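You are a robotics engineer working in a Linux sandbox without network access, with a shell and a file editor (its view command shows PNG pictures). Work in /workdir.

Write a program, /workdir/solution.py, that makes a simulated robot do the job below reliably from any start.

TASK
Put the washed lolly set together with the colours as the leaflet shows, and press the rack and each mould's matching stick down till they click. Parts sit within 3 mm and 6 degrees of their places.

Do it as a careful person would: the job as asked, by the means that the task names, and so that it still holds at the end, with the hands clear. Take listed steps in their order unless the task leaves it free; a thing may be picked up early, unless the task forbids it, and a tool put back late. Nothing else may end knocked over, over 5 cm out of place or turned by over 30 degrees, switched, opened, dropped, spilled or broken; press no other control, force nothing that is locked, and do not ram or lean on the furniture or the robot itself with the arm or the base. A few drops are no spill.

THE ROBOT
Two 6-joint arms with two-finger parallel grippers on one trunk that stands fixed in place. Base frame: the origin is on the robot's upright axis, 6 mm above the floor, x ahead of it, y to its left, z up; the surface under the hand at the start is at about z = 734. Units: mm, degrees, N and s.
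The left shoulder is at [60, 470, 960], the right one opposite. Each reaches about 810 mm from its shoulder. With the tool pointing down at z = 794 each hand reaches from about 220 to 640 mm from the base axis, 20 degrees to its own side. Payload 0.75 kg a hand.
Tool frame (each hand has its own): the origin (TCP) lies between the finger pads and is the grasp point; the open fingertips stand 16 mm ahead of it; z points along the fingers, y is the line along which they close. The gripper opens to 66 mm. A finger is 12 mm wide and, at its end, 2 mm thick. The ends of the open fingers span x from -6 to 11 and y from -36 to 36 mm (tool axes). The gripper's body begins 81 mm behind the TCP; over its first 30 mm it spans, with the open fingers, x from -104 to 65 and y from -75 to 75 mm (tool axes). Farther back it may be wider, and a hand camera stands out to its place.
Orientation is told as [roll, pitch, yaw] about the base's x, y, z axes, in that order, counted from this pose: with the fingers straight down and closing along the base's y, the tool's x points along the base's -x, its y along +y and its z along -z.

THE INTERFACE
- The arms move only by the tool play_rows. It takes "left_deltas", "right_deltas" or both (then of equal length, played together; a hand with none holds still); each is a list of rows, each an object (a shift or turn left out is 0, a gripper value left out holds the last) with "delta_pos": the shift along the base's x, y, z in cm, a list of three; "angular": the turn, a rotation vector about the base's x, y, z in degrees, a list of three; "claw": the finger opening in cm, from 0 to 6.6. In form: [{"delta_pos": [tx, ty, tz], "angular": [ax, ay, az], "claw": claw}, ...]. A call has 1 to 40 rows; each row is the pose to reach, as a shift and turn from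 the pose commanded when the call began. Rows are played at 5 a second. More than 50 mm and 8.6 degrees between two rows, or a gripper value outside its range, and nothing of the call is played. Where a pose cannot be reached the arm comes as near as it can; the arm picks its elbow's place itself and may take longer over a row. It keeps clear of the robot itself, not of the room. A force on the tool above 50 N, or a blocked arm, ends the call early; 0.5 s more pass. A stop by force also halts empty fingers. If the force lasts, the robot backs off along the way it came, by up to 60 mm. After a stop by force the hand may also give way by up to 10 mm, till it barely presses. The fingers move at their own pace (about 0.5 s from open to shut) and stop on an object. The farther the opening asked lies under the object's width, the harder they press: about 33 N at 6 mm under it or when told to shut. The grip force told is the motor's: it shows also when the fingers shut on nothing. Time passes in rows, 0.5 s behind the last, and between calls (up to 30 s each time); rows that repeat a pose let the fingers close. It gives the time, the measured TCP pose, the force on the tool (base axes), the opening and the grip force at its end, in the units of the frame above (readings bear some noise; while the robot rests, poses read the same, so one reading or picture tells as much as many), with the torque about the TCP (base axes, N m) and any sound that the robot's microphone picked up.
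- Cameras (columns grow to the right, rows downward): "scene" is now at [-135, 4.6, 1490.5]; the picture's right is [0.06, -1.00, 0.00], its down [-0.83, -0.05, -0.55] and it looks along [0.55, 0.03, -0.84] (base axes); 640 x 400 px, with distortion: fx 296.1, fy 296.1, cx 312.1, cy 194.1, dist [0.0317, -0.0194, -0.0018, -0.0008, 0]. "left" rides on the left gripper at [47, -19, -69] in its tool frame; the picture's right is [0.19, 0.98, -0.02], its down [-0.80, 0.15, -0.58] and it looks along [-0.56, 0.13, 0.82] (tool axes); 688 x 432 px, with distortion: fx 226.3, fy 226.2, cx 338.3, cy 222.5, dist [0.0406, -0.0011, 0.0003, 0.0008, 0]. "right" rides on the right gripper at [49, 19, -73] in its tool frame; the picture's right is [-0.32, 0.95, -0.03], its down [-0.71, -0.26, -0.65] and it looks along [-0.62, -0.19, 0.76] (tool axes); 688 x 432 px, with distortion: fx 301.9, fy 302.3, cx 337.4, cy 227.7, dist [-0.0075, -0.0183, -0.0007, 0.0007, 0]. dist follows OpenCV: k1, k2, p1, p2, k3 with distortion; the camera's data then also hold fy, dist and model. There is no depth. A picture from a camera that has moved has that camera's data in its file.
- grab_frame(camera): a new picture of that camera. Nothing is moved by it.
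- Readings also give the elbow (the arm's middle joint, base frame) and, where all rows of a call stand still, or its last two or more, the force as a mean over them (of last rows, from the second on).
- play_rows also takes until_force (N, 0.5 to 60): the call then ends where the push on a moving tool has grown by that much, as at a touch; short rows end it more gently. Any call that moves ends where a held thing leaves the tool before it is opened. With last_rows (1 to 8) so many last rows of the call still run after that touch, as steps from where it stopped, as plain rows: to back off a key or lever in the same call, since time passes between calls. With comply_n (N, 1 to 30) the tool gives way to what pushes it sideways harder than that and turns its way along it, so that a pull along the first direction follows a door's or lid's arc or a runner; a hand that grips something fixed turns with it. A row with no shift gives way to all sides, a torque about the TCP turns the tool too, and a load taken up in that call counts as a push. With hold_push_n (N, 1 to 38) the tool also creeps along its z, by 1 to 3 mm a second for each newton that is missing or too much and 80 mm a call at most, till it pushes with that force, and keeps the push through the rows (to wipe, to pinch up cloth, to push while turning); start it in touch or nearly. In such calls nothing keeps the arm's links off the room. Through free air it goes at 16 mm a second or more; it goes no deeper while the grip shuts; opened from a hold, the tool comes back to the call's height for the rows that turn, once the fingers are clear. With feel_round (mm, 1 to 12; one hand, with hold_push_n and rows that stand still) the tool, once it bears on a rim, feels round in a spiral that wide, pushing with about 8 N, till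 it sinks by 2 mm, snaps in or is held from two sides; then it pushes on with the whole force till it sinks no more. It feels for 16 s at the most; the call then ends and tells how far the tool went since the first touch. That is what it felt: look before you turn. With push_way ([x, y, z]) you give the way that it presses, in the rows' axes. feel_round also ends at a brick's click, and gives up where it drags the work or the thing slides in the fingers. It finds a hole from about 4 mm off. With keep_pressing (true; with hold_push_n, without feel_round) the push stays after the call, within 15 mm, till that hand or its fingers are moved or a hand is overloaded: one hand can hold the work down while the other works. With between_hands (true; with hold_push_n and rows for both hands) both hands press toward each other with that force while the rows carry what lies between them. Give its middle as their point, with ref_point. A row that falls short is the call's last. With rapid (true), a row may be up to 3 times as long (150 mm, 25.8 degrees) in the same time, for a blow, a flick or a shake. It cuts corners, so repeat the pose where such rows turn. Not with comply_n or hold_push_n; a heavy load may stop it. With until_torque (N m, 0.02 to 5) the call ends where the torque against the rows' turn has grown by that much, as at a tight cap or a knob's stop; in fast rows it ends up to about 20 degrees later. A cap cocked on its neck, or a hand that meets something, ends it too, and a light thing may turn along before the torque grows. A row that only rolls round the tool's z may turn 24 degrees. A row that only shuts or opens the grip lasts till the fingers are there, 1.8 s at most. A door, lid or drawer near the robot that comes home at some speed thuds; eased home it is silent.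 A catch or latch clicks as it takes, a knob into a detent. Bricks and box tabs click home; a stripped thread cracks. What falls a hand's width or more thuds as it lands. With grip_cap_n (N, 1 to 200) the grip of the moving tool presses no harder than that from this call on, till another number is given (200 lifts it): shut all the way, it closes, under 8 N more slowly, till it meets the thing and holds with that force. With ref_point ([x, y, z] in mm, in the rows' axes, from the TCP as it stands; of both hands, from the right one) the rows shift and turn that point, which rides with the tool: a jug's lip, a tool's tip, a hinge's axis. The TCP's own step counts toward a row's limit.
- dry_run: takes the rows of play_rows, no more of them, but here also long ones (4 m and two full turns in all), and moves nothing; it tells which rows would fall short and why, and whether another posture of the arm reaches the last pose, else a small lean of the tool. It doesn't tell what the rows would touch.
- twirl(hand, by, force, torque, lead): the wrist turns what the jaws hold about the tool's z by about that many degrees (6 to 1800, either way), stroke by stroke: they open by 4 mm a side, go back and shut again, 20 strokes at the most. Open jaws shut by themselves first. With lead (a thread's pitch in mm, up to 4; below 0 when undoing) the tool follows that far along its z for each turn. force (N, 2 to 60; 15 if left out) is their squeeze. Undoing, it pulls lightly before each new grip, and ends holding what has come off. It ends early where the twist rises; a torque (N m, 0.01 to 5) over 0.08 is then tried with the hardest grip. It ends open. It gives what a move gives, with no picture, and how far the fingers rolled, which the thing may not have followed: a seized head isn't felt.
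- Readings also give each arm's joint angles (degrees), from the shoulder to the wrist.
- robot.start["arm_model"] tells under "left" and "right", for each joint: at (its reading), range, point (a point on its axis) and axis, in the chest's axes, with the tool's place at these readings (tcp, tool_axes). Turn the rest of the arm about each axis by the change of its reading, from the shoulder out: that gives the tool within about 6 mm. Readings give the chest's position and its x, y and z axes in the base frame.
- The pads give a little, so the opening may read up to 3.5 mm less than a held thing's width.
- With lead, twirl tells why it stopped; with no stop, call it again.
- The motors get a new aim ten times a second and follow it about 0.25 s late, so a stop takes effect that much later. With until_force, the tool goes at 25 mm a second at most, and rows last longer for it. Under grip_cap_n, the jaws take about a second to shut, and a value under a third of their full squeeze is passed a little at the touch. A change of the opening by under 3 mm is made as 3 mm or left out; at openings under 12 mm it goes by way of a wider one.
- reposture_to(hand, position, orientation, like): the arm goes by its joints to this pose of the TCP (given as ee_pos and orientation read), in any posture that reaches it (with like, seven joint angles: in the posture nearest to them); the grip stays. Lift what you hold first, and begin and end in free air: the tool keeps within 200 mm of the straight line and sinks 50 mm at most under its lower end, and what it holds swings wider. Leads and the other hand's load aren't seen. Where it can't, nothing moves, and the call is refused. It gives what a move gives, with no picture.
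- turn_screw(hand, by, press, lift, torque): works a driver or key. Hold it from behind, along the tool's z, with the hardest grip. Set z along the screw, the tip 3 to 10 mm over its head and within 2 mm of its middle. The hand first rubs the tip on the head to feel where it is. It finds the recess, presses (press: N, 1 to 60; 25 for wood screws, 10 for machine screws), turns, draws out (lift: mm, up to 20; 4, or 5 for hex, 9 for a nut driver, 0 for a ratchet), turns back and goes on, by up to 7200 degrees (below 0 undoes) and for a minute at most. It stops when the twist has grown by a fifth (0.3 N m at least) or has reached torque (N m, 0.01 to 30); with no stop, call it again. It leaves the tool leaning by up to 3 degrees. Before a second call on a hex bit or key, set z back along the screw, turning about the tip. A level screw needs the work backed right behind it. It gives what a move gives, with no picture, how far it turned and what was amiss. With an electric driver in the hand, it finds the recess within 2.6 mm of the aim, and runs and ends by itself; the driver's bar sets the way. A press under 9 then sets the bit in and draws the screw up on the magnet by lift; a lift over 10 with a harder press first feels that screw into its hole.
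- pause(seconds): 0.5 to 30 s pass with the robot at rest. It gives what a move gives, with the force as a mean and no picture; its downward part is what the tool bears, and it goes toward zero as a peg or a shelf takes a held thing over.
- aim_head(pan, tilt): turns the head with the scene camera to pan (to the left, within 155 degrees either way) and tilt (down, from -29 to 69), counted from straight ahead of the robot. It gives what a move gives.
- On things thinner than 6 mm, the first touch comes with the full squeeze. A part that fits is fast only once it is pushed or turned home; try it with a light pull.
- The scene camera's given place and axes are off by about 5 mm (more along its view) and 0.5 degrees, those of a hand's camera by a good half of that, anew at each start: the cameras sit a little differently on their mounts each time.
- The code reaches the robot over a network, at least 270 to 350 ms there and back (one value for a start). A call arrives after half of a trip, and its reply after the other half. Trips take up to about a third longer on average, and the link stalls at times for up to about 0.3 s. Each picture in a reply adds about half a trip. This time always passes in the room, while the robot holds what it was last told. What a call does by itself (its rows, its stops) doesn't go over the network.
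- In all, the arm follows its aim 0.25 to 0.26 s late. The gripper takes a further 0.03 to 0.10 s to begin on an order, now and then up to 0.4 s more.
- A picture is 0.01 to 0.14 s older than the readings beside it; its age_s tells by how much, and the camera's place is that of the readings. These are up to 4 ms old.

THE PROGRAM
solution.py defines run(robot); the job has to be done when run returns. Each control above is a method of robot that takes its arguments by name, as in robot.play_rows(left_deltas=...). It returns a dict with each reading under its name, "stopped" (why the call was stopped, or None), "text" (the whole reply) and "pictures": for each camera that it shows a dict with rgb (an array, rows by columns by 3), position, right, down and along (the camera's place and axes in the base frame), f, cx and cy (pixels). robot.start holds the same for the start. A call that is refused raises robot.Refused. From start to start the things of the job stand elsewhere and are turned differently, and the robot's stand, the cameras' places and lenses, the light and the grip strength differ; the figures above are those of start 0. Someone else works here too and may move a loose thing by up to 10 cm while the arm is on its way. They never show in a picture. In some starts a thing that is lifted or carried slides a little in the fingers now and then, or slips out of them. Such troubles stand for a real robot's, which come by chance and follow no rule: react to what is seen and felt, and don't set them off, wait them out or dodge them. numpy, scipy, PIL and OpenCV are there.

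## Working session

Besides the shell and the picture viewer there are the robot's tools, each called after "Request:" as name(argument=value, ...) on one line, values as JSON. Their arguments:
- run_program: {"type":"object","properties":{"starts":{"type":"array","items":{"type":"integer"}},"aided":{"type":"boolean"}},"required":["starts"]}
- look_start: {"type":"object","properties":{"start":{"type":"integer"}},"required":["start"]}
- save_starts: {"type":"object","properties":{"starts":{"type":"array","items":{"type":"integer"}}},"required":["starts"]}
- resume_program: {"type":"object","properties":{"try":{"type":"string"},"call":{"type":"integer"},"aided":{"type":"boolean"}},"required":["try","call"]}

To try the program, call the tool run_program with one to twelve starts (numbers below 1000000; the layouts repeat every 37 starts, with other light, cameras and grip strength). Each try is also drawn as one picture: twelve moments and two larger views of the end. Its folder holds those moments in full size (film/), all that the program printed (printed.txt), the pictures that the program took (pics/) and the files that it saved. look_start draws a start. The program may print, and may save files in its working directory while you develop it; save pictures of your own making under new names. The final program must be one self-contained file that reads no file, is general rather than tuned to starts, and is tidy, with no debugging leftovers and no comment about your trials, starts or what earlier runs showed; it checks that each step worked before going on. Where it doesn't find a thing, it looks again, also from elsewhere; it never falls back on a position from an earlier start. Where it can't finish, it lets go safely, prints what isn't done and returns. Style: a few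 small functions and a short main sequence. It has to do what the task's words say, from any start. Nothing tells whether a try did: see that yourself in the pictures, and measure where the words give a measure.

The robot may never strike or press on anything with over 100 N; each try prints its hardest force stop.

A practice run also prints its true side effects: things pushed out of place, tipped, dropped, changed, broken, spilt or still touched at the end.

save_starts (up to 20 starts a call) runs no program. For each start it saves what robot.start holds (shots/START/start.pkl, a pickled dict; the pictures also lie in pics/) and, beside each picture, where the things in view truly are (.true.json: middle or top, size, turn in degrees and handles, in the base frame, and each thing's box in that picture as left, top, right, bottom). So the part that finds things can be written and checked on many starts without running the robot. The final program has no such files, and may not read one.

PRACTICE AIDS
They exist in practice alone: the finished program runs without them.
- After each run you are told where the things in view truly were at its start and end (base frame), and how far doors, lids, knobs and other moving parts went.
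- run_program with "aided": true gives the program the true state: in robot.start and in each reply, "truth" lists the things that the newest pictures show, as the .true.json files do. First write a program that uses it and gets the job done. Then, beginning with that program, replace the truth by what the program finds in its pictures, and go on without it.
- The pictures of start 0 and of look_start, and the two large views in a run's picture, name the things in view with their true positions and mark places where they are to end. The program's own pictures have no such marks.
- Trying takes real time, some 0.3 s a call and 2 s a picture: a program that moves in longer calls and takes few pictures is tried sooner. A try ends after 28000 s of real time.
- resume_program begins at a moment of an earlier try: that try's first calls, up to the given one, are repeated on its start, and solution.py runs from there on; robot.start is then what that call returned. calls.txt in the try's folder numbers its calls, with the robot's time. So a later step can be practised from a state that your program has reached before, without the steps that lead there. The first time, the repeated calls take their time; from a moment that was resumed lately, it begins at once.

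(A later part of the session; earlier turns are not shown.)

```bash
cd /workdir && cat src/h_grasp.py
```

```text
# ---------------------------------------------------------------- grasping and carrying

APPROACH = twist(np.outer([0, -12, -25, -60], np.r_[Z, 0, 0, 0]))  # the hand's way in to a grasp, backwards
SPARE = 13  # by this much the fingers open wider than what they take
HANDING = 12  # cost of handing a part over


def grips(point, rolls, tilts, depth, cost, widest, ideal=0, seats=False, gives=False):
    """Grasps of a point, rolled about the part's axis and tilted from it; with their costs and their uses."""
    return [(shift(*point) @ turn(Z, roll) @ turn(Y, 180 + tilt) @ shift(-PAD, 0, depth - FINGERTIP),
             cost + (0 if ideal is None else ((abs(tilt) - ideal) / 20) ** 2), seats and abs(tilt) <= 50, gives, widest)
            for roll in rolls for tilt in tilts]


def span(shape, grasp):
    """Width of what a grasp has between the fingers."""
    x, y, z = moved(inv(grasp), shape.points).T
    return 2 * np.abs(y[(np.abs(x - PAD) < 8 - z / 5) & (np.abs(y) < 33) & (np.abs(z) < FINGERTIP)]).max(initial=0)


class Kind:
    """A kind of part: its shape, its grasps, and the attitudes in which it can be put down."""

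    def __init__(self, name, shape, grasps=(), top=None, rise=0, crown=0, rests=np.eye(4)):
        self.name, self.shape, self.rests = name, shape, combined(turn(Z, np.arange(0, 360, 45)), rests)
        self.top = top or shape  # what shows of it when it is seated
        self.rise, self.crown = rise, crown  # how far over its seat it is free; at which height it is pressed home
        table = [(*row, width) for *row, widest in grasps if (width := span(shape, row[0])) < widest]
        if table:
            self.grasps, self.costs, self.seats, self.gives, self.widths = map(np.array, zip(*table))


def rack_kind(s):
    tabs = [grips((x * s, 0, 16), (90, 270), range(-50, 51, 5), 7, 0, 53, seats=True, gives=True) for x in (-103, 103)]
    return Kind("rack", Shape(RACK, s, 4), sum(tabs, []), rise=30, crown=5 * s)


def mould_kind(s):
    grasps = []
    for roll in np.add.outer((0, 180), (-30, -15, 0, 15, 30, 75, 90, 105)).ravel():
        skew = 3 * np.sin(np.radians(roll)) ** 2 + 10 * abs(np.sin(np.radians(2 * roll)))
        grasps += grips((0, 0, 64.5 * s), [roll], range(-80, 81, 10), 5.5, skew, 58, seats=True)
        if roll % 90 == 0:
            grasps += grips((0, 0, 33 * s), [roll], range(60, 301, 15), 8, skew + 3, 58, None, gives=True)
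    return Kind("mould", Shape(MOULD, s), grasps, Shape(MOULD, s, 58), 84 * s, rests=turn(X, [0, 85, -85]))


def stick_kind(s):
    grasps = []
    for roll in range(0, 360, 20):
        skew = 8 * abs(np.sin(np.radians(roll)))
        grasps += grips((0, 0, 19 * s), [roll], range(-100, 101, 10), 9, skew, 26 * s, seats=roll % 180 == 0)
        grasps += grips((0, 0, 14 * s), [roll], range(-90, 91, 10), 3.5, skew + 4, 26 * s)
        for z, depth, cost in ((-18, 7, .5), (-28, 7, 0), (-40, 7, 2), (-23, 4, 5), (-45, 4, 7)):
            grasps += grips((0, 0, z * s), [roll], range(-165, 166, 15), depth, cost, 10, 100, gives=True)
    rests = [*turn(X, [112, -112]), *turn(Y, [120, -120, 65, -65, 30, -30])]
    return Kind("stick", Shape(STICK, s), grasps, Shape(STICK, s, 2), 68 * s, 35.8 * s, rests)


def strain(joints):
    """Cost of a posture: it grows near the joints' limits."""
    room = leeway(joints)
    return np.where(room > 0, 40 / (np.abs(room) + 4), np.inf)


def reach_costs(bench, arm, poses, widths, lift, without=(), graze=1):
    """Cost of coming in to each tool pose with open fingers, and of lifting from there; infinite where it can't."""
    joints = arm.joints_for(np.concatenate([poses @ APPROACH[:, None], [shift(*lift) @ poses]]))
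    costs = strain(joints).max(0)
    good = np.isfinite(costs)
    if good.any():
        balls = arm.balls(joints[:-1, good], widths[good] + SPARE)
        known, *others = bench.gaps(balls, without).min(1)
        bulk, closeness = 35 + 4 * balls[0, 0, :, 3].clip(max=25), np.maximum(1 / (known.clip(-1) + 2), -known)
        costs[good] += np.where(known > -graze, bulk * closeness, np.inf).max(1)
        costs[good] += 1.5 * (8 - np.min(others, (0, 2))).clip(0)
    return costs


def lift_of(part):
    """The way out for a part: along its own axis where it stands in something, else straight up."""
    return (part.pose[:3, 2] if part.pose[2, 2] > .8 else Z) * 60


def picking_costs(bench, arm, part):
    """Cost of each grasp of a part as it lies; as a last resort a finger may graze something."""
    costs = reach_costs(bench, arm, part.pose @ part.kind.grasps, part.kind.widths, lift_of(part), graze=5)
    return costs + part.kind.costs + part.tried


def placing_costs(bench, arm, part, goals, grasps, widths):
    """Cost of bringing a part to each of the goals with each of the grasps."""
    poses = combined(goals, grasps)
    costs = reach_costs(bench, arm, poses, np.tile(widths, len(goals)) - SPARE / 2, part.kind.rise * Z, [part])
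    elbow = np.min([arm.joints_for(shift(z=height) @ poses)[:, 2] for height in (0, part.kind.rise)], 0)
    return (costs + 3 * (32 - elbow).clip(0)).reshape(len(goals), -1)  # a stretched arm can't correct its aim


def seating_costs(bench, arm, part):
    """Cost of seating a part with each of its grasps."""
    kind, good, costs = part.kind, part.kind.seats, np.full(len(part.kind.grasps), np.inf)
    costs[good] = placing_costs(bench, arm, part, part.homes(), kind.grasps[good], kind.widths[good]).min(0)
    return costs + kind.costs


def onward_costs(bench, arm, part):
    """Cost of getting a part from each grasp to its seat: directly, by the other hand, or by way of it and back."""
    own, other = seating_costs(bench, arm, part), seating_costs(bench, arm.other, part)
    there, and_back = HANDING * np.where(part.kind.gives, [[1], [2.5]], [[3], [2]])
    return np.min([own, there + other.min(), and_back + own.min()], 0)


def plan_meeting(bench, giver, part, grasp, width):
    """Cost of handing over a part that is held by this grasp, its pose for that, and the taker's grasp."""
    taker, kind, best = giver.other, part.kind, (np.inf, None, None)
    poses = combined(shift(410, 0, bench.table + 195), ATTITUDES, turn(Z, [0, 180]), shift(*-part.shape.middle))
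    giving = giver.joints_for(poses @ grasp @ APPROACH[::3, None])
    onward = onward_costs(bench, taker, part) + kind.costs / 2 + part.tried
    hand = moved_balls(grasp, hand_balls(width + SPARE))
    room = gap_between(moved_balls(kind.grasps @ APPROACH[:, None], hand_balls(kind.widths + SPARE)), hand).min(0)
    onward += np.where(room > 6, 25 / np.maximum(room - 5, 1), np.inf)
    for index in np.argsort(onward)[:min(4, np.isfinite(onward).sum())]:
        taking = taker.joints_for(poses @ kind.grasps[index] @ APPROACH[::3, None])
        costs = onward[index] + sum(strain(joints).max(0) + norm(joints[0] - arm.joints, axis=1) / 100
                                    for arm, joints in ((giver, giving), (taker, taking)))
        for i in np.argsort(costs)[:40]:
            if costs[i] >= best[0]:
                break
            balls = np.concatenate([giver.balls(giving[:, i], 66), taker.balls(taking[:, i], 66)])
            if np.min(bench.gaps(balls, [part])) > 20:
                best = costs[i], poses[i], index
    return best


def cheapest(bench, costs):
    """The least of the costs that this function gives for each arm, with that arm and its index."""
    table = np.array([costs(arm) for arm in bench.arms])
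    return table.min(), bench.arms[table.min(1).argmin()], table.min(0).argmin()


def take(bench, arm, part, index):
    """Closes the fingers on a part, and checks on the way in that it is still there."""
    grasp, width, giver = part.kind.grasps[index], part.kind.widths[index], bench.holder(part)
    arm.claw, views = width + SPARE, [giver.look()] if giver else []
    part.tried += 6 * np.exp(-np.square((part.kind.grasps - grasp) * (2, 2, 2, .05)).sum((1, 2)))
    travel(bench, arm, part.pose @ grasp @ APPROACH[-1])
    for stage, within in ((APPROACH[-2], 3), (APPROACH[0], 1.3)):
        views.append(arm.look())
        confirm(bench, part, *((views, FREE) if giver else (views[-1:], FLAT)))
        arm.slide(part.pose @ grasp @ stage, 9)
        arm.settle(part.pose @ grasp @ stage, within * np.repeat((1, 1.5), 3))
    arm.grip(0)
    slip, rolls = untwist(inv(arm.pose) @ part.pose @ grasp), np.arange(-45, 46, 5) * bool(part.colour)
    widths = np.array([span(part.shape, rolled) for rolled in turn(Z, rolls) @ grasp])
    best = np.argmin((np.abs(widths - arm.width - 2) - 2).clip(0) + np.abs(rolls) / 20)  # the pads may have turned it
    print('  shut', arm.name, part.name, arm.width, round(width, 1), rolls[best], slip, REC.n, REC.t)  # dev
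    if not max(widths[best] - 7, 3) < arm.width < min(widths[best] + 3, width + 6):
        part.match = 0
        raise Mishap(f"the fingers have missed the {part.name}")
    arm.load, arm.grasp = part, index
    arm.hold = twist(slip * (1, 0, 1, 0, 1, 0)) @ inv(turn(Z, rolls[best]) @ grasp)


def let_go(arm):
    arm.load = None
    arm.grip(arm.width + .8 * SPARE)
    back_off(arm)


def back_off(arm):
    """Draws an empty hand back along its fingers, and a loaded one up, as far as the arm can."""
    goal = shift(*lift_of(arm.load)) @ arm.pose if arm.load else arm.pose @ APPROACH[-1]
    poses = between(arm.pose, goal, np.linspace(0, 1, 7))
    for pose in poses[np.cumprod(leeway(arm.joints_for(poses)) > -2, dtype=bool)][-1:]:
        arm.slide(pose)


def hand_over(bench, giver, part):
    cost, pose, index = plan_meeting(bench, giver, part, inv(giver.hold), giver.width)
    if cost == np.inf:
        raise Mishap(f"the {part.name} can't be handed over")
    print(' meet', round(cost, 1), index, pose[:3, 2])  # dev
    travel(bench, giver, pose @ inv(giver.hold))
    take(bench, giver.other, part, index)
    let_go(giver)


def resting_places(bench, arm, part):
    """Poses in which an arm can put a part down on the table, out of the stand's way; and how cramped it is there."""
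    spots = lattice(range(330, 620, 20), range(-400, 401, 20), [bench.table + 15]).reshape(-1, 3)
    way = np.vstack([bench.stand.points(), bench.rack.points(), *moved(bench.way, bench.stand.shape.core)])
    things = cKDTree(np.vstack([bench.points([part]), bench.clutter.data]))
    room = np.minimum(things.query(spots)[0], outside(way, spots))
    costs = (20 + norm(part.points() - part.middle(), axis=1).max() - room).clip(0)
    costs += (outside(bench.spread, spots) + 30).clip(0) ** 2 / 60 + (60 - bench.inset(spots)).clip(0)
    costs += norm(spots - part.middle(), axis=1) / 30
    costs += (norm((spots - shoulder(arm.side))[:, :2], axis=1) - 620).clip(0) / 2
    rests = part.kind.rests @ shift(*-part.shape.middle)
    rests[:, 2, 3] -= moved(rests, part.shape.points)[..., 2].min(1) + 14
    return combined([shift(*spot) for spot in spots[np.argsort(costs)[:5]]], rests), costs.min() / 2


def shifting_costs(bench, arm, part):
    """Cost of putting a part aside, for the few grasps that pick it up best."""
    few, costs = np.argsort(picking_costs(bench, arm, part))[:12], np.full(len(part.kind.grasps), np.inf)
    goals, cramp = resting_places(bench, arm, part)
    costs[few] = placing_costs(bench, arm, part, goals, part.kind.grasps[few], part.kind.widths[few]).min(0) + cramp
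    return costs


def set_aside(bench, part):
    """Puts a part, from the table or from the hand, down on a free spot."""
    locate(bench, part)
    if not bench.holder(part):
        pick_up(bench, part, shifting_costs)
    arm = bench.holder(part)
    goal = easiest(bench, arm, resting_places(bench, arm, part)[0])
    travel(bench, arm, shift(z=part.kind.rise) @ goal @ inv(arm.hold))
    arm.slide(shift(z=10) @ goal @ inv(arm.hold))
    arm.slide(goal @ inv(arm.hold), 4, touching=True)
    let_go(arm)
    part.match = part.tried = 0


def pick_up(bench, part, onward):
    """Lifts a part with the hand and the grasp that cost least, counting what is to follow."""
    cost, arm, index = cheapest(bench, lambda arm: picking_costs(bench, arm, part) + onward(bench, arm, part))
    print(' pick', part.name, arm.name, round(cost, 1), index, (part.pose @ part.kind.grasps[index])[:3, 2:].T.ravel())  # dev
    if cost == np.inf:
        part.match = 0
        raise Mishap(f"the {part.name} is out of the hands' reach")
    take(bench, arm, part, index)
    back_off(arm)


def easiest(bench, arm, goals):
    """The goal to which the arm can best bring its load as it holds it."""
    costs = placing_costs(bench, arm, arm.load, goals, inv(arm.hold), [arm.width])[:, 0]
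    if costs.min() == np.inf:
        arm.grasp = None
        raise Mishap(f"the {arm.load.name} can't be put down as it is held")
    return goals[np.argmin(costs + moved(goals, arm.load.shape.middle[None])[:, 0, 2] / 5)]
```

```bash
cd /workdir && cat t14.py t15.py; cat b.sh f.sh; cat ed.py
```

```text
from t7 import *
E=[]
for run in open('L.txt').read().split():
    b=first(run); E+=[np.r_[a.errors[0],b.table] for a in b.arms]
E=np.array(E); print(E.mean(0),E.std(0),E.min(0),E.max(0))
runs=open('L.txt').read().split()[int(sys.argv[1])::2]
for run in runs:
    b=fresh(first(run)); parts=b.parts; rng=np.random.default_rng(0); t0=b.table; blk=b.block.copy(); cl=b.clutter.data.copy()
    for p in parts[2:]:
        if p.pose is None: continue
        b.parts=[p]; P0=p.pose.copy(); a=min(b.arms,key=lambda a:norm(shoulder(a.side)-p.middle())); e0=a.errors.copy()
        b.table,b.block,b.clutter=t0,blk,cKDTree(cl)
        c0=picking_costs(b,a,p).min()
        if c0<24: continue
        o=[]
        for k in range(12):
            e=E[rng.integers(len(E))]; a.errors[0]=e[:6]; dz=e[6]-t0
            b.table,b.block,b.clutter,p.pose=t0+dz,blk+dz*Z,cKDTree(cl+dz*Z),shift(z=dz)@P0
            o.append(picking_costs(b,a,p).min())
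        a.errors=e0; print(run,p.name,p.middle()[:2].round(),round(norm((shoulder(a.side)-p.middle())[:2])),f'{c0:.0f}',np.sort(o).round()[[0,6,9,10,11]],flush=True)
from off import *
b=load('034_58','at602')['bench']; p=[p for p in b.parts if p.name=='purple stick'][0]; a=b.arms[1]; s=b.scale; P0=p.pose.copy()
b.parts=[p]; rng=np.random.default_rng(0); t0=b.table; blk=b.block.copy()
for dz in (0,-11):
  b.table,b.block,p.pose=t0+dz,blk+dz*Z,shift(z=dz)@P0
  for name,zr in (('blade',(-48,-16)),('cap',(0,4)),('handle',(12,22)),('end',(22,33))):
    N=150000; z=rng.uniform(*zr,N); r=rng.uniform(0,360,N); k=rng.uniform(-30,30,N)*(rng.random(N)<.6); t=rng.uniform(-170,170,N); d=rng.uniform(-2,5,N)
    G=twist(np.outer(z*s,[0,0,1,0,0,0]))@turn(Z,r)@turn(X,k)@turn(Y,180+t)@twist(np.outer(d,[0,0,1,0,0,0])+[-PAD,0,-16,0,0,0])
    L=leeway(a.joints_for(p.pose@G@APPROACH[::3,None])).min(0); i=np.flatnonzero(L>-1)
    W=np.array([span(p.shape,g) for g in G[i]]); ok=(W>5)&(W<55); i=i[ok]; W=W[ok]
    J=a.joints_for(p.pose@G[i]@APPROACH[:,None]); B=a.balls(J,W+SPARE); g=b.gaps(B); K=g[0].min((0,2)); w=g[0].min(0).argmin(1)
    for sk in (0,1):
      for j in [j for j in np.argsort(-K) if (k[i[j]]!=0)==sk][:3]:
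        n=i[j]; print(dz,name,f'z{z[n]:.0f} r{r[n]:.0f} k{k[n]:.0f} t{t[n]:.0f} d{d[n]:.1f} w{W[j]:.0f} L{L[n]:.1f} gap {K[j]:.1f} ball r{B[0,j,w[j],3]:.0f}',g[1:,:,j].min((1,2)).round(),(p.pose@G[n])[:3,2].round(2),J[0,j].round())
cat src/*.py dev.py > solution.py
cat src/*.py | grep -v '# dev$' > solution.py
def rep(f,a,b,n=1):
    p='/workdir/src/'+f+'.py' if '.' not in f else f; s=open(p).read(); assert s.count(a)>=1,(f,a); assert n==0 or s.count(a)==n,(f,a,s.count(a)); open(p,'w').write(s.replace(a,b))
def cut(f,a,b,new):
    p='/workdir/src/'+f+'.py' if '.' not in f else f; s=open(p).read(); i=s.index(a); j=s.index(b,i+1) if b else len(s); open(p,'w').write(s[:i]+new+s[j:])
```

```bash
cd /workdir && cat src/d_kin.py src/i_build.py src/z_main.py
```

```text
# ---------------------------------------------------------------- arm kinematics

UPPER_ARM, FOREARM, HAND_LENGTH = (59.55, 0, 300), 300, 199.8
JOINT_LOW = np.array([-60, -70, 22, -165, 12, -170])
JOINT_HIGH = np.array([100, 68.5, 150, 165, 121, 170])


def shoulder(side):
    """Side is 1 for the left arm and -1 for the right one."""
    return np.array([60., 470 * side, 960])


def links(side, joints):
    """Poses of the elbow, the wrist and the tool for one set of joint angles or a stack of them."""
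    q = np.moveaxis(np.asarray(joints, float), -1, 0)
    elbow = shift(*shoulder(side)) @ turn(Z, -side * q[0]) @ turn(Y, q[1]) @ shift(*UPPER_ARM) @ turn(Y, q[2])
    wrist = elbow @ shift(z=FOREARM) @ turn(Z, -side * q[3]) @ turn(Y, q[4])
    return elbow, wrist, wrist @ turn(Z, -side * q[5]) @ shift(z=HAND_LENGTH)


def tool_pose(side, joints):
    return links(side, joints)[2]


def joint_angles(side, pose):
    """Joint angles for one tool pose or a stack of them; where the arm is too short, it is stretched straight."""
    wrist = pose[..., :3, 3] - HAND_LENGTH * pose[..., :3, 2] - shoulder(side)
    upper, span, crook = norm(UPPER_ARM), norm(wrist, axis=-1), np.arctan2(UPPER_ARM[0], UPPER_ARM[2])
    x, y, z = np.moveaxis(wrist, -1, 0)
    at_shoulder = np.arccos(np.clip((upper ** 2 + span ** 2 - FOREARM ** 2) / (2 * upper * span), -1, 1))
    at_elbow = np.arccos(np.clip((upper ** 2 + FOREARM ** 2 - span ** 2) / (2 * upper * FOREARM), -1, 1))
    pan, lift, bend = np.degrees([np.arctan2(y, x), np.arctan2(np.hypot(x, y), z) - at_shoulder - crook,
                                  np.pi - at_elbow + crook])
    rest = np.swapaxes(turn(Z, pan) @ turn(Y, lift + bend), -1, -2) @ pose
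    roll, nod, spin = np.degrees([np.arctan2(rest[..., 1, 2], rest[..., 0, 2]), np.arccos(rest[..., 2, 2].clip(-1, 1)),
                                  np.arctan2(rest[..., 2, 1], -rest[..., 2, 0])])
    return np.stack([-side * pan, lift, bend, -side * roll, nod, -side * spin], -1)


def leeway(joints):
    """How many degrees the joints keep from their limits; negative where the pose is out of reach."""
    return np.minimum(joints - JOINT_LOW, JOINT_HIGH - joints).min(-1)


PAD, FINGERTIP = 3, 16  # x of the pads' middle and z of their ends, in the tool's frame
# cuts across a finger: z, x from, x to, and its inner and outer side counted from the pad
FINGER = np.array([(16, -2, 8, 0, 2.5), (-22, -9.5, 16, 2, 17), (-42, -14, 24, 3, 21), (-52, -17, 31, 3, 25),
                   (-68, -16, 20, 3, 27)])
# balls (x, y, z, radius) that fill the hand behind its fingers
PALM = np.array([(4, y, -88, 25) for y in (-58, -29, 0, 29, 58)] + [(52, y, -83, 18) for y in (-18, 18)]
                + [(-92, y, -116, 29) for y in (-10, 10)]
                + [(-55, 0, -120, 26), (0, 0, -125, 42), (0, 0, -165, 38), (0, 0, -200, 42)], float)
BALL = unit(lattice(*[(-1, -.3, .3, 1)] * 3).reshape(-1, 3))


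def finger_bodies(width):
    """Corners of the convex pieces of both fingers at this opening."""
    return np.array([[(x, side * (width / 2 + y), cut[0]) for cut in cuts for x in cut[1:3] for y in cut[3:]]
                     for cuts in zip(FINGER, FINGER[1:]) for side in (-1, 1)])


def hand_balls(width):
    """Balls that fill the whole hand at this opening, or at each of many."""
    balls = []
    for z in (14.5, 10, 4, -3, -12, -23, -37, -52):
        x0, x1, inner, outer = (np.interp(-z, -FINGER[:, 0], column) for column in FINGER.T[1:])
        radius = (outer - inner) / 2
        balls += [(x, inner + radius, z, radius) for x in np.linspace(x0 + radius, x1 - radius, 3 if z > 0 else 2)]
    finger = balls + np.multiply.outer(width, [(0, .5, 0, 0)])
    return np.concatenate([finger, finger * (1, -1, 1, 1), PALM + 0 * finger[..., :1, :]], -2)


def moved_balls(pose, balls):
    centres = moved(pose, balls[..., :3])
    return np.concatenate([centres, balls[..., 3:] + 0 * centres[..., :1]], -1)


def gaps_between(balls, others):
    """Gap of each ball to the nearest of the others."""
    centres = np.array_split(balls[..., :3].reshape(-1, 3), balls.size // 20000 + 1)
    gaps = np.concatenate([(cdist(some, others[:, :3]) - others[:, 3]).min(1) for some in centres])
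    return gaps.reshape(balls.shape[:-1]) - balls[..., 3]


def gap_between(balls, others):
    return gaps_between(balls, others).min(-1)


# ---------------------------------------------------------------- moving an arm


# ---------------------------------------------------------------- putting the set together


def watch(bench, arm, part, avoid):
    """Takes the free hand to where it sees a part's seat from the side, clear of these balls; each time elsewhere."""
    target = np.r_[part.homes()[0, :2, 3], bench.table + (110 if part.colour else 70)]
    joints, lines = viewpoints(bench, arm, target, 250)
    if not len(joints):
        raise Mishap(f"the {arm.name} hand finds no place to watch from")
    arm.claw = 66
    costs = norm(lines - unit(np.array([.4, -arm.side, -.7])), axis=1) * 200 + norm(joints - arm.joints, axis=1)
    costs += 30 * (35 - gap_between(arm.balls(joints), avoid)).clip(0)
    costs += sum(200 * (norm(joints - earlier, axis=1) < 40) for earlier in part.watched)
    travel(bench, arm, *arm.pose_for(joints[np.argsort(costs)[:4]]))
    part.watched.append(arm.joints)


def line_up(bench, arm, height, within):
    """Measures the load and what it goes on with both cameras, and brings it to this height over its seat."""
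    part, views = arm.load, [arm.look(), arm.other.look()]
    confirm(bench, part.base, [view.behind([part.points()]) for view in views])
    confirm(bench, part, views, FREE)
    goal = shift(z=height) @ nearest_turn(part.homes()[0], part.pose)
    arm.slide(goal @ inv(arm.hold), 6)
    arm.settle(goal, within, arm.hold)
    return shift(z=-height) @ goal


def bring_over_seat(bench, part):
    """Fetches a part, hands it over if need be, and holds it over its seat while the other hand watches."""
    locate(bench, part.base, part)
    if not bench.holder(part):
        pick_up(bench, part, onward_costs)
    for _ in range(4):
        arm = bench.holder(part)
        if arm.grasp is not None and (seating_costs(bench, arm, part) <= onward_costs(bench, arm, part) + 3)[arm.grasp]:
            break
        hand_over(bench, arm, part)
    else:
        raise Mishap(f"neither hand can seat the {part.name}")
    poses = twist(np.outer((0, part.kind.rise), np.r_[Z, 0, 0, 0])) @ easiest(bench, arm, part.homes()) @ inv(arm.hold)
    travel(bench, arm, poses[1])
    watch(bench, arm.other, part, np.concatenate(arm.balls(arm.joints_for(poses))))
    return arm


def seat_rack(bench, rack):
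    """Sets the rack onto the stand's pegs."""
    if rack.placed:
        return
    arm = bring_over_seat(bench, rack)
    line_up(bench, arm, 17, (1, 1, 2, 1, 1, .5))
    seat = line_up(bench, arm, 14, (.5, .5, 1.5, .7, .7, .25))
    for dx, dy in ((0, 0), *CORNERS):
        arm.slide(shift(2 * dx, 2 * dy, -2) @ seat @ inv(arm.hold), 3, touching=True)
        confirm(bench, rack, [arm.look(), arm.other.look()], FREE)
        print('  rack', untwist(inv(seat) @ rack.pose), arm.force)  # dev
        if norm(rack.points() - moved(seat, rack.shape.points), axis=1).max() < 6:
            let_go(arm)
            rack.placed, rack.tried, rack.pose = True, 0, nearest_turn(seat, WORKPLACE)
            return confirm(bench, rack, [arm.look(), arm.other.look()], FREE)
    raise Mishap("the rack doesn't go onto the pegs")


def press_home(bench, part):
    """Presses a part's middle down with shut fingers until it clicks."""
    locate(bench, part)
    poses = combined(shift(z=part.kind.crown), SIGHTS, shift(-PAD, 0, -FINGERTIP - 1))
    cost, arm, index = cheapest(bench, lambda arm: 20 * poses[:, 2, 2] + reach_costs(
        bench, arm, shift(z=2) @ part.pose @ poses, np.full(len(poses), -SPARE), 0 * Z))
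    if cost == np.inf or norm(part.miss()[:3]) > 25 or norm(part.miss()[3:]) > 6:
        raise Mishap(f"the {part.name} can't be pressed as it lies")
    touch, arm.claw = poses[index], 40
    travel(bench, arm, part.pose @ touch @ APPROACH[-1])
    confirm(bench, part, [arm.look()])
    arm.claw, part.match = 0, 0
    arm.slide(shift(z=8) @ part.pose @ touch)
    arm.settle(shift(z=7) @ part.pose @ touch, (1.5, 1.5, 3, 3, 3, 3))
    arm.press(shift(z=-part.miss()[2]) @ part.pose @ touch)
    back_off(arm)
    print('  press_home', part.name, bench.clicked(part))  # dev
    if not bench.clicked(part):
        raise Mishap(f"the {part.name} hasn't clicked")


def lower_mould(bench, arm):
    """Lowers the held mould into its hole until it hangs there."""
    seat = line_up(bench, arm, 66 * bench.scale, (1.5, 1.5, 3, 2, 2, 2))
    arm.slide(shift(z=18) @ seat @ inv(arm.hold), 8)
    arm.settle(shift(z=18) @ seat, (1.5, 1.5, 3, 2, 2, 2), arm.hold)
    arm.slide(shift(z=-3) @ seat @ inv(arm.hold), 5, touching=True)
    print('  down', untwist(inv(seat) @ arm.load.pose), arm.force)  # dev
    let_go(arm)


def push_stick(bench, arm):
    """Pushes a stick in until it clicks. Once in, it is let go in any case, since its mould would come up with it."""
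    stick, seat = arm.load, line_up(bench, arm, 62 * bench.scale, (2, 2, 3, 1.5, 1.5, 2))
    arm.slide(shift(z=33) @ seat @ inv(arm.hold), 8)
    arm.settle(shift(z=32) @ seat, (1, 1, 3, 1.5, 1.5, 1.5), arm.hold)
    with suppress(Mishap):
        arm.press(seat @ inv(arm.hold))
    print('  pressed', bench.clicked(stick), untwist(inv(seat) @ stick.pose), arm.force)  # dev
    let_go(arm)
    if not bench.clicked(stick):
        stick.match = 0
        press_home(bench, stick)


def in_place(bench, part):
    """Whether a mould or stick sits where it belongs, and has clicked if it has to."""
    locate(bench, part.base, part)
    miss = part.miss()
    near = norm(miss[:2]) < 3 and abs(miss[2]) < 3 and norm(miss[3:]) < 6
    if norm(miss[:3]) < 20: print('SEATED', part.name, miss, REC.n, REC.t)  # dev
    part.placed = bench.clicked(part) and near and not bench.holder(part)
    return part.placed


def put_in(bench, part):
    """Puts a mould or stick in its place, and measures that it sits there."""
    if in_place(bench, part):
        return
    arm = bring_over_seat(bench, part)
    (lower_mould if part.kind is bench.mould else push_stick)(bench, arm)
    part.match, views = 0, [arm.look(), arm.other.look()]
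    confirm(bench, part.base, views)
    confirm(bench, part, views, FREE / (1, 1, 1, 12, 12, 4))
    if not in_place(bench, part):
        part.match = part.base.match = 0
        raise Mishap(f"the {part.name} doesn't sit right")


def skew(pose):
    """The turn that sets the stand broadside to the robot from this pose."""
    return untwist(inv(pose) @ WORKPLACE)[5]


def drag_paths(bench):
    """Ways over the table, as poses of the stand, to places about the workplace."""
    start, share = bench.stand.pose, np.linspace(0, 1, 13)
    places = lattice(range(350, 500, 15), range(-160, 161, 20), [start[2, 3]]).reshape(-1, 3)
    for place, angle, bend in itertools.product(places, (0, skew(start)), (1, 3)):
        path = start @ turn(Z, angle * share)
        path[:, :2, 3] += np.c_[share, share ** bend] * (place - start[:3, 3])[:2]
        yield path


def path_cost(bench, path, loose, fixed, clearing):
    """How bad a way of the stand is for reaching its holes and for the things about; also the parts in that way."""
    def room(poses, points):
        return (np.abs(moved(inv(poses), points)[..., :2]) - bench.stand.shape.points.max(0)[:2]).max(-1)

    def swept(points):
        gaps = room(path, points)
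        return np.sum(gaps.min(0) < np.minimum(gaps[0] - 2, 8))

    outline = moved(path[-1], bench.stand.shape.core)
    overhang = max(8 - bench.inset(outline).min(), outside(bench.spread, outline).max() - 40, 0)
    if overhang and len(path) > 1:
        return np.inf, []
    holes = moved(path[-1], np.insert(HOLES, 2, 0, 1) * bench.scale)
    stretch = [(norm((holes - shoulder(side))[:, :2], axis=1).max() - 590).clip(0) ** 2 / 900 for side in (1, -1)]
    crowding = {part: clearing if swept(points) else np.clip((40 - room(path[-1], points).min()) / 6, 0, 6)
                for part, points in loose.items()}
    cost = np.mean(stretch) + min((skew(path[-1]) / 20) ** 2, 6) + (overhang + swept(fixed)) / 2
    return cost + sum(crowding.values()), [part for part in crowding if crowding[part] > 4]


def dragging_costs(bench, arm, path):
    """Cost of following the stand along a way, for each grasp of the rack."""
    kind, along = bench.rack.kind, [bench.stand] + [part for part in bench.parts if part.placed]
    poses = combined(path, bench.rack.seat, kind.grasps)
    costs = reach_costs(bench, arm, poses, np.tile(kind.widths, len(path)), 0 * Z, along)
    return costs.reshape(len(path), -1).max(0) + picking_costs(bench, arm, bench.rack)


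def plan_drag(bench, clearing):
    """The best way into both arms' reach, None if none pays, and the parts to clear from it at this cost for each."""
    def effort(path):
        return cheapest(bench, lambda arm: dragging_costs(bench, arm, path[::4]))[0] / 4

    loose = {part: moved(part.pose, part.shape.core) for part in bench.found([bench.stand]) if not part.placed}
    fixed, stay = np.vstack([bench.clutter.data, bench.block]), bench.stand.pose[None]
    fixed, least = fixed[fixed[:, 2] <= bench.table + 6], effort(stay)
    best, plan = path_cost(bench, stay, loose, fixed, clearing)[0] - 2.5 + least, (None, [])
    options = [(*path_cost(bench, path, loose, fixed, clearing), path) for path in drag_paths(bench)]
    for cost, in_the_way, path in sorted(options, key=lambda option: option[0]):
        if cost + least < best and (total := cost + effort(path)) < best:
            best, plan = total, (path, in_the_way)
    return plan


def draw_near(bench, rack):
    """Clears a way for the stand, and slides it by a tab of the rack to where both arms reach it."""
    locate(bench, rack)
    path, in_the_way = plan_drag(bench, 7)
    if in_the_way:
        print(' clear', path[-1, :2, 3], [part.name for part in in_the_way])  # dev
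        bench.way = path
        for part in in_the_way:
            attempt(bench, set_aside, part)
        locate(bench, *in_the_way)
        path, _ = plan_drag(bench, np.inf)
    if path is None:
        return
    print(' drag', path[0, :2, 3], path[-1, :2, 3], round(skew(path[0])), round(skew(path[-1])))  # dev
    cost, arm, index = cheapest(bench, lambda arm: dragging_costs(bench, arm, path))
    if cost == np.inf:
        raise Mishap("the rack's tabs are out of reach")
    take(bench, arm, rack, index)
    try:
        arm.swing(arm.joints_for(shift(z=-1) @ path @ rack.seat @ inv(arm.hold)), .4, touching=True)
    finally:
        let_go(arm)
        bench.update(rack, rack.pose)
    rack.tried = 0
    search(bench, rack)


def recover(bench):
    """After a mishap: notes what has slipped out, and brings the hands clear."""
    for arm in bench.arms:
        part, arm.load = arm.load, None
        arm.grip(0 if part else max(arm.claw, arm.width + SPARE * (arm.claw == 0)))
        if part and arm.width > 2.5:
            arm.load = part
        elif part:
            part.match = 0
    for arm in sorted(bench.arms, key=lambda arm: bool(arm.load)):
        if route_gaps(bench, arm, arm.joints[None])[1].min() < 15:
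            back_off(arm)


def attempt(bench, step, *parts, tries=4):
    """Tries a step until it works; if it doesn't, leaves the hands empty. Tells whether it worked."""
    print('STEP', step.__name__, *[part.name for part in parts], REC.n, REC.t); dump(f'at{REC.n}', bench=bench)  # dev
    for count in range(tries + 3):
        try:
            if count:
                recover(bench)
            if count < tries:
                step(bench, *parts)
            for part in [arm.load for arm in bench.arms if arm.load]:
                set_aside(bench, part)
            return count < tries
        except (Mishap, ValueError) as mishap:
            print(mishap)
            print('  ^MISHAP', REC.n, REC.t); dump(f'mis{REC.n}', bench=bench)  # dev
    raise Mishap("the hands can't be brought clear")


# ---------------------------------------------------------------- the job


def find_set(bench, rack, views):
    """Finds the stand, the sticks' block, the moulds and the sticks; gives the last two by kind and colour name."""
    scale, stand = bench.scale, Kind("stand", Shape(STAND, bench.scale, 4))
    pose, match = find_flat(views, stand.shape, bench.table)
    bench.stand, bench.rack = Part(stand, pose, None, match), Part(rack_kind(scale), rack)
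    bench.mould, bench.stick, bench.block = mould_kind(scale), stick_kind(scale), find_block(bench, views)
    for view in views:
        view.free = view.behind(pieces(bench.screen())).free
    parts = find_parts(bench, views)
    bench.parts = [bench.stand, bench.rack, *parts.values()]
    print([(p.name, round(float(p.match), 2)) for p in bench.parts])  # dev
    return parts


def look_at_everything(bench):
    """Finds the parts and what else stands there, and gives each part its seat as the leaflet shows."""
    rack, views = take_bearings(bench)
    dump('look', bench=bench, views=views, scene=None, rack=rack)  # dev
    parts = find_set(bench, rack, views)
    order, bench.brink = read_leaflet(bench, views), find_brink(bench, views)
    map_clutter(bench, views)
    bench.rack.base, bench.rack.seat = bench.stand, shift(z=59.8 * bench.scale)
    bench.moulds, bench.sticks = ([parts[kind, name] for name in order] for kind in (bench.mould, bench.stick))
    for hole, mould, stick in zip(np.multiply(HOLES, bench.scale), bench.moulds, bench.sticks):
        mould.base, mould.seat = bench.rack, shift(*hole, -51.7 * bench.scale)
        stick.base, stick.seat = bench.rack, shift(*hole, 18 * bench.scale)


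def mount_rack(bench):
    """Clears the stand and the rack, puts them together where both arms reach them, and clicks the rack home."""
    rack = bench.rack
    for part in bench.found([bench.stand, rack]):
        if any(outside(base.points(), part.points()).min() < -edge for base, edge in ((bench.stand, 6), (rack, 2))):
            attempt(bench, set_aside, part)
    if not attempt(bench, seat_rack, rack, tries=8):
        raise Mishap("the rack is not on the stand")
    attempt(bench, draw_near, rack)
    if not bench.clicked(rack) and not attempt(bench, press_home, rack):
        raise Mishap("the rack is not clicked home")


def awkwardness(bench, part):
    """How hard it is to fetch a part now; one that lies under another counts as hard."""
    if part.pose is None:
        return np.inf
    lifted = np.concatenate([part.points() + lift_of(part) * share for share in np.arange(.1, .8, .05)])
    covered = any(other.shape.holds(moved(inv(other.pose), lifted)).any() for other in bench.found([part]))
    cost = cheapest(bench, lambda arm: picking_costs(bench, arm, part) + onward_costs(bench, arm, part))[0]
    return cost + 30 * covered


def fill(bench, parts):
    """Seats the parts, the handiest and the back row first; those that fail get more turns when the rest are in."""
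    for _ in range(3):
        waiting = [part for part in parts if not part.placed]
        while waiting:
            if len(waiting) % 3 == 0:
                attempt(bench, draw_near, bench.rack, tries=2)
            waiting.sort(key=lambda part: awkwardness(bench, part) + 8 * (part.seat[1, 3] < 0))
            waiting[0].clicks_before = bench.clicks()
            attempt(bench, put_in, waiting.pop(0))
            if bench.inset(bench.stand.points()).min() < -3:
                attempt(bench, draw_near, bench.rack, tries=2)


def press_again(bench):
    """Presses the parts once more, one after the other, as long as one of them has been heard to pop out."""
    parts = [part for part in bench.parts if part.placed and part.kind.crown]
    for part in parts:
        if bench.clicks() < len(parts):
            attempt(bench, press_home, part)
    if bench.clicks() < len(parts):
        raise Mishap("a part has popped out and doesn't click again")


def run(robot):
    bench = Bench(robot)
    try:
        try:
            if not attempt(bench, look_at_everything, tries=3):
                raise Mishap("the set or its leaflet can't be made out")
            mount_rack(bench)
            fill(bench, bench.moulds)
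            fill(bench, [stick for stick, mould in zip(bench.sticks, bench.moulds) if mould.placed])
            press_again(bench)
        finally:
            attempt(bench, withdraw)
    except Mishap as mishap:
        print("Stopped:", mishap)
    missing = ", ".join(part.name for part in bench.parts[1:] if part.to_press or not part.placed)
    print(f"Not in place: {missing or 'all parts'}" if missing or not bench.parts else "The lolly set is put together.")
```

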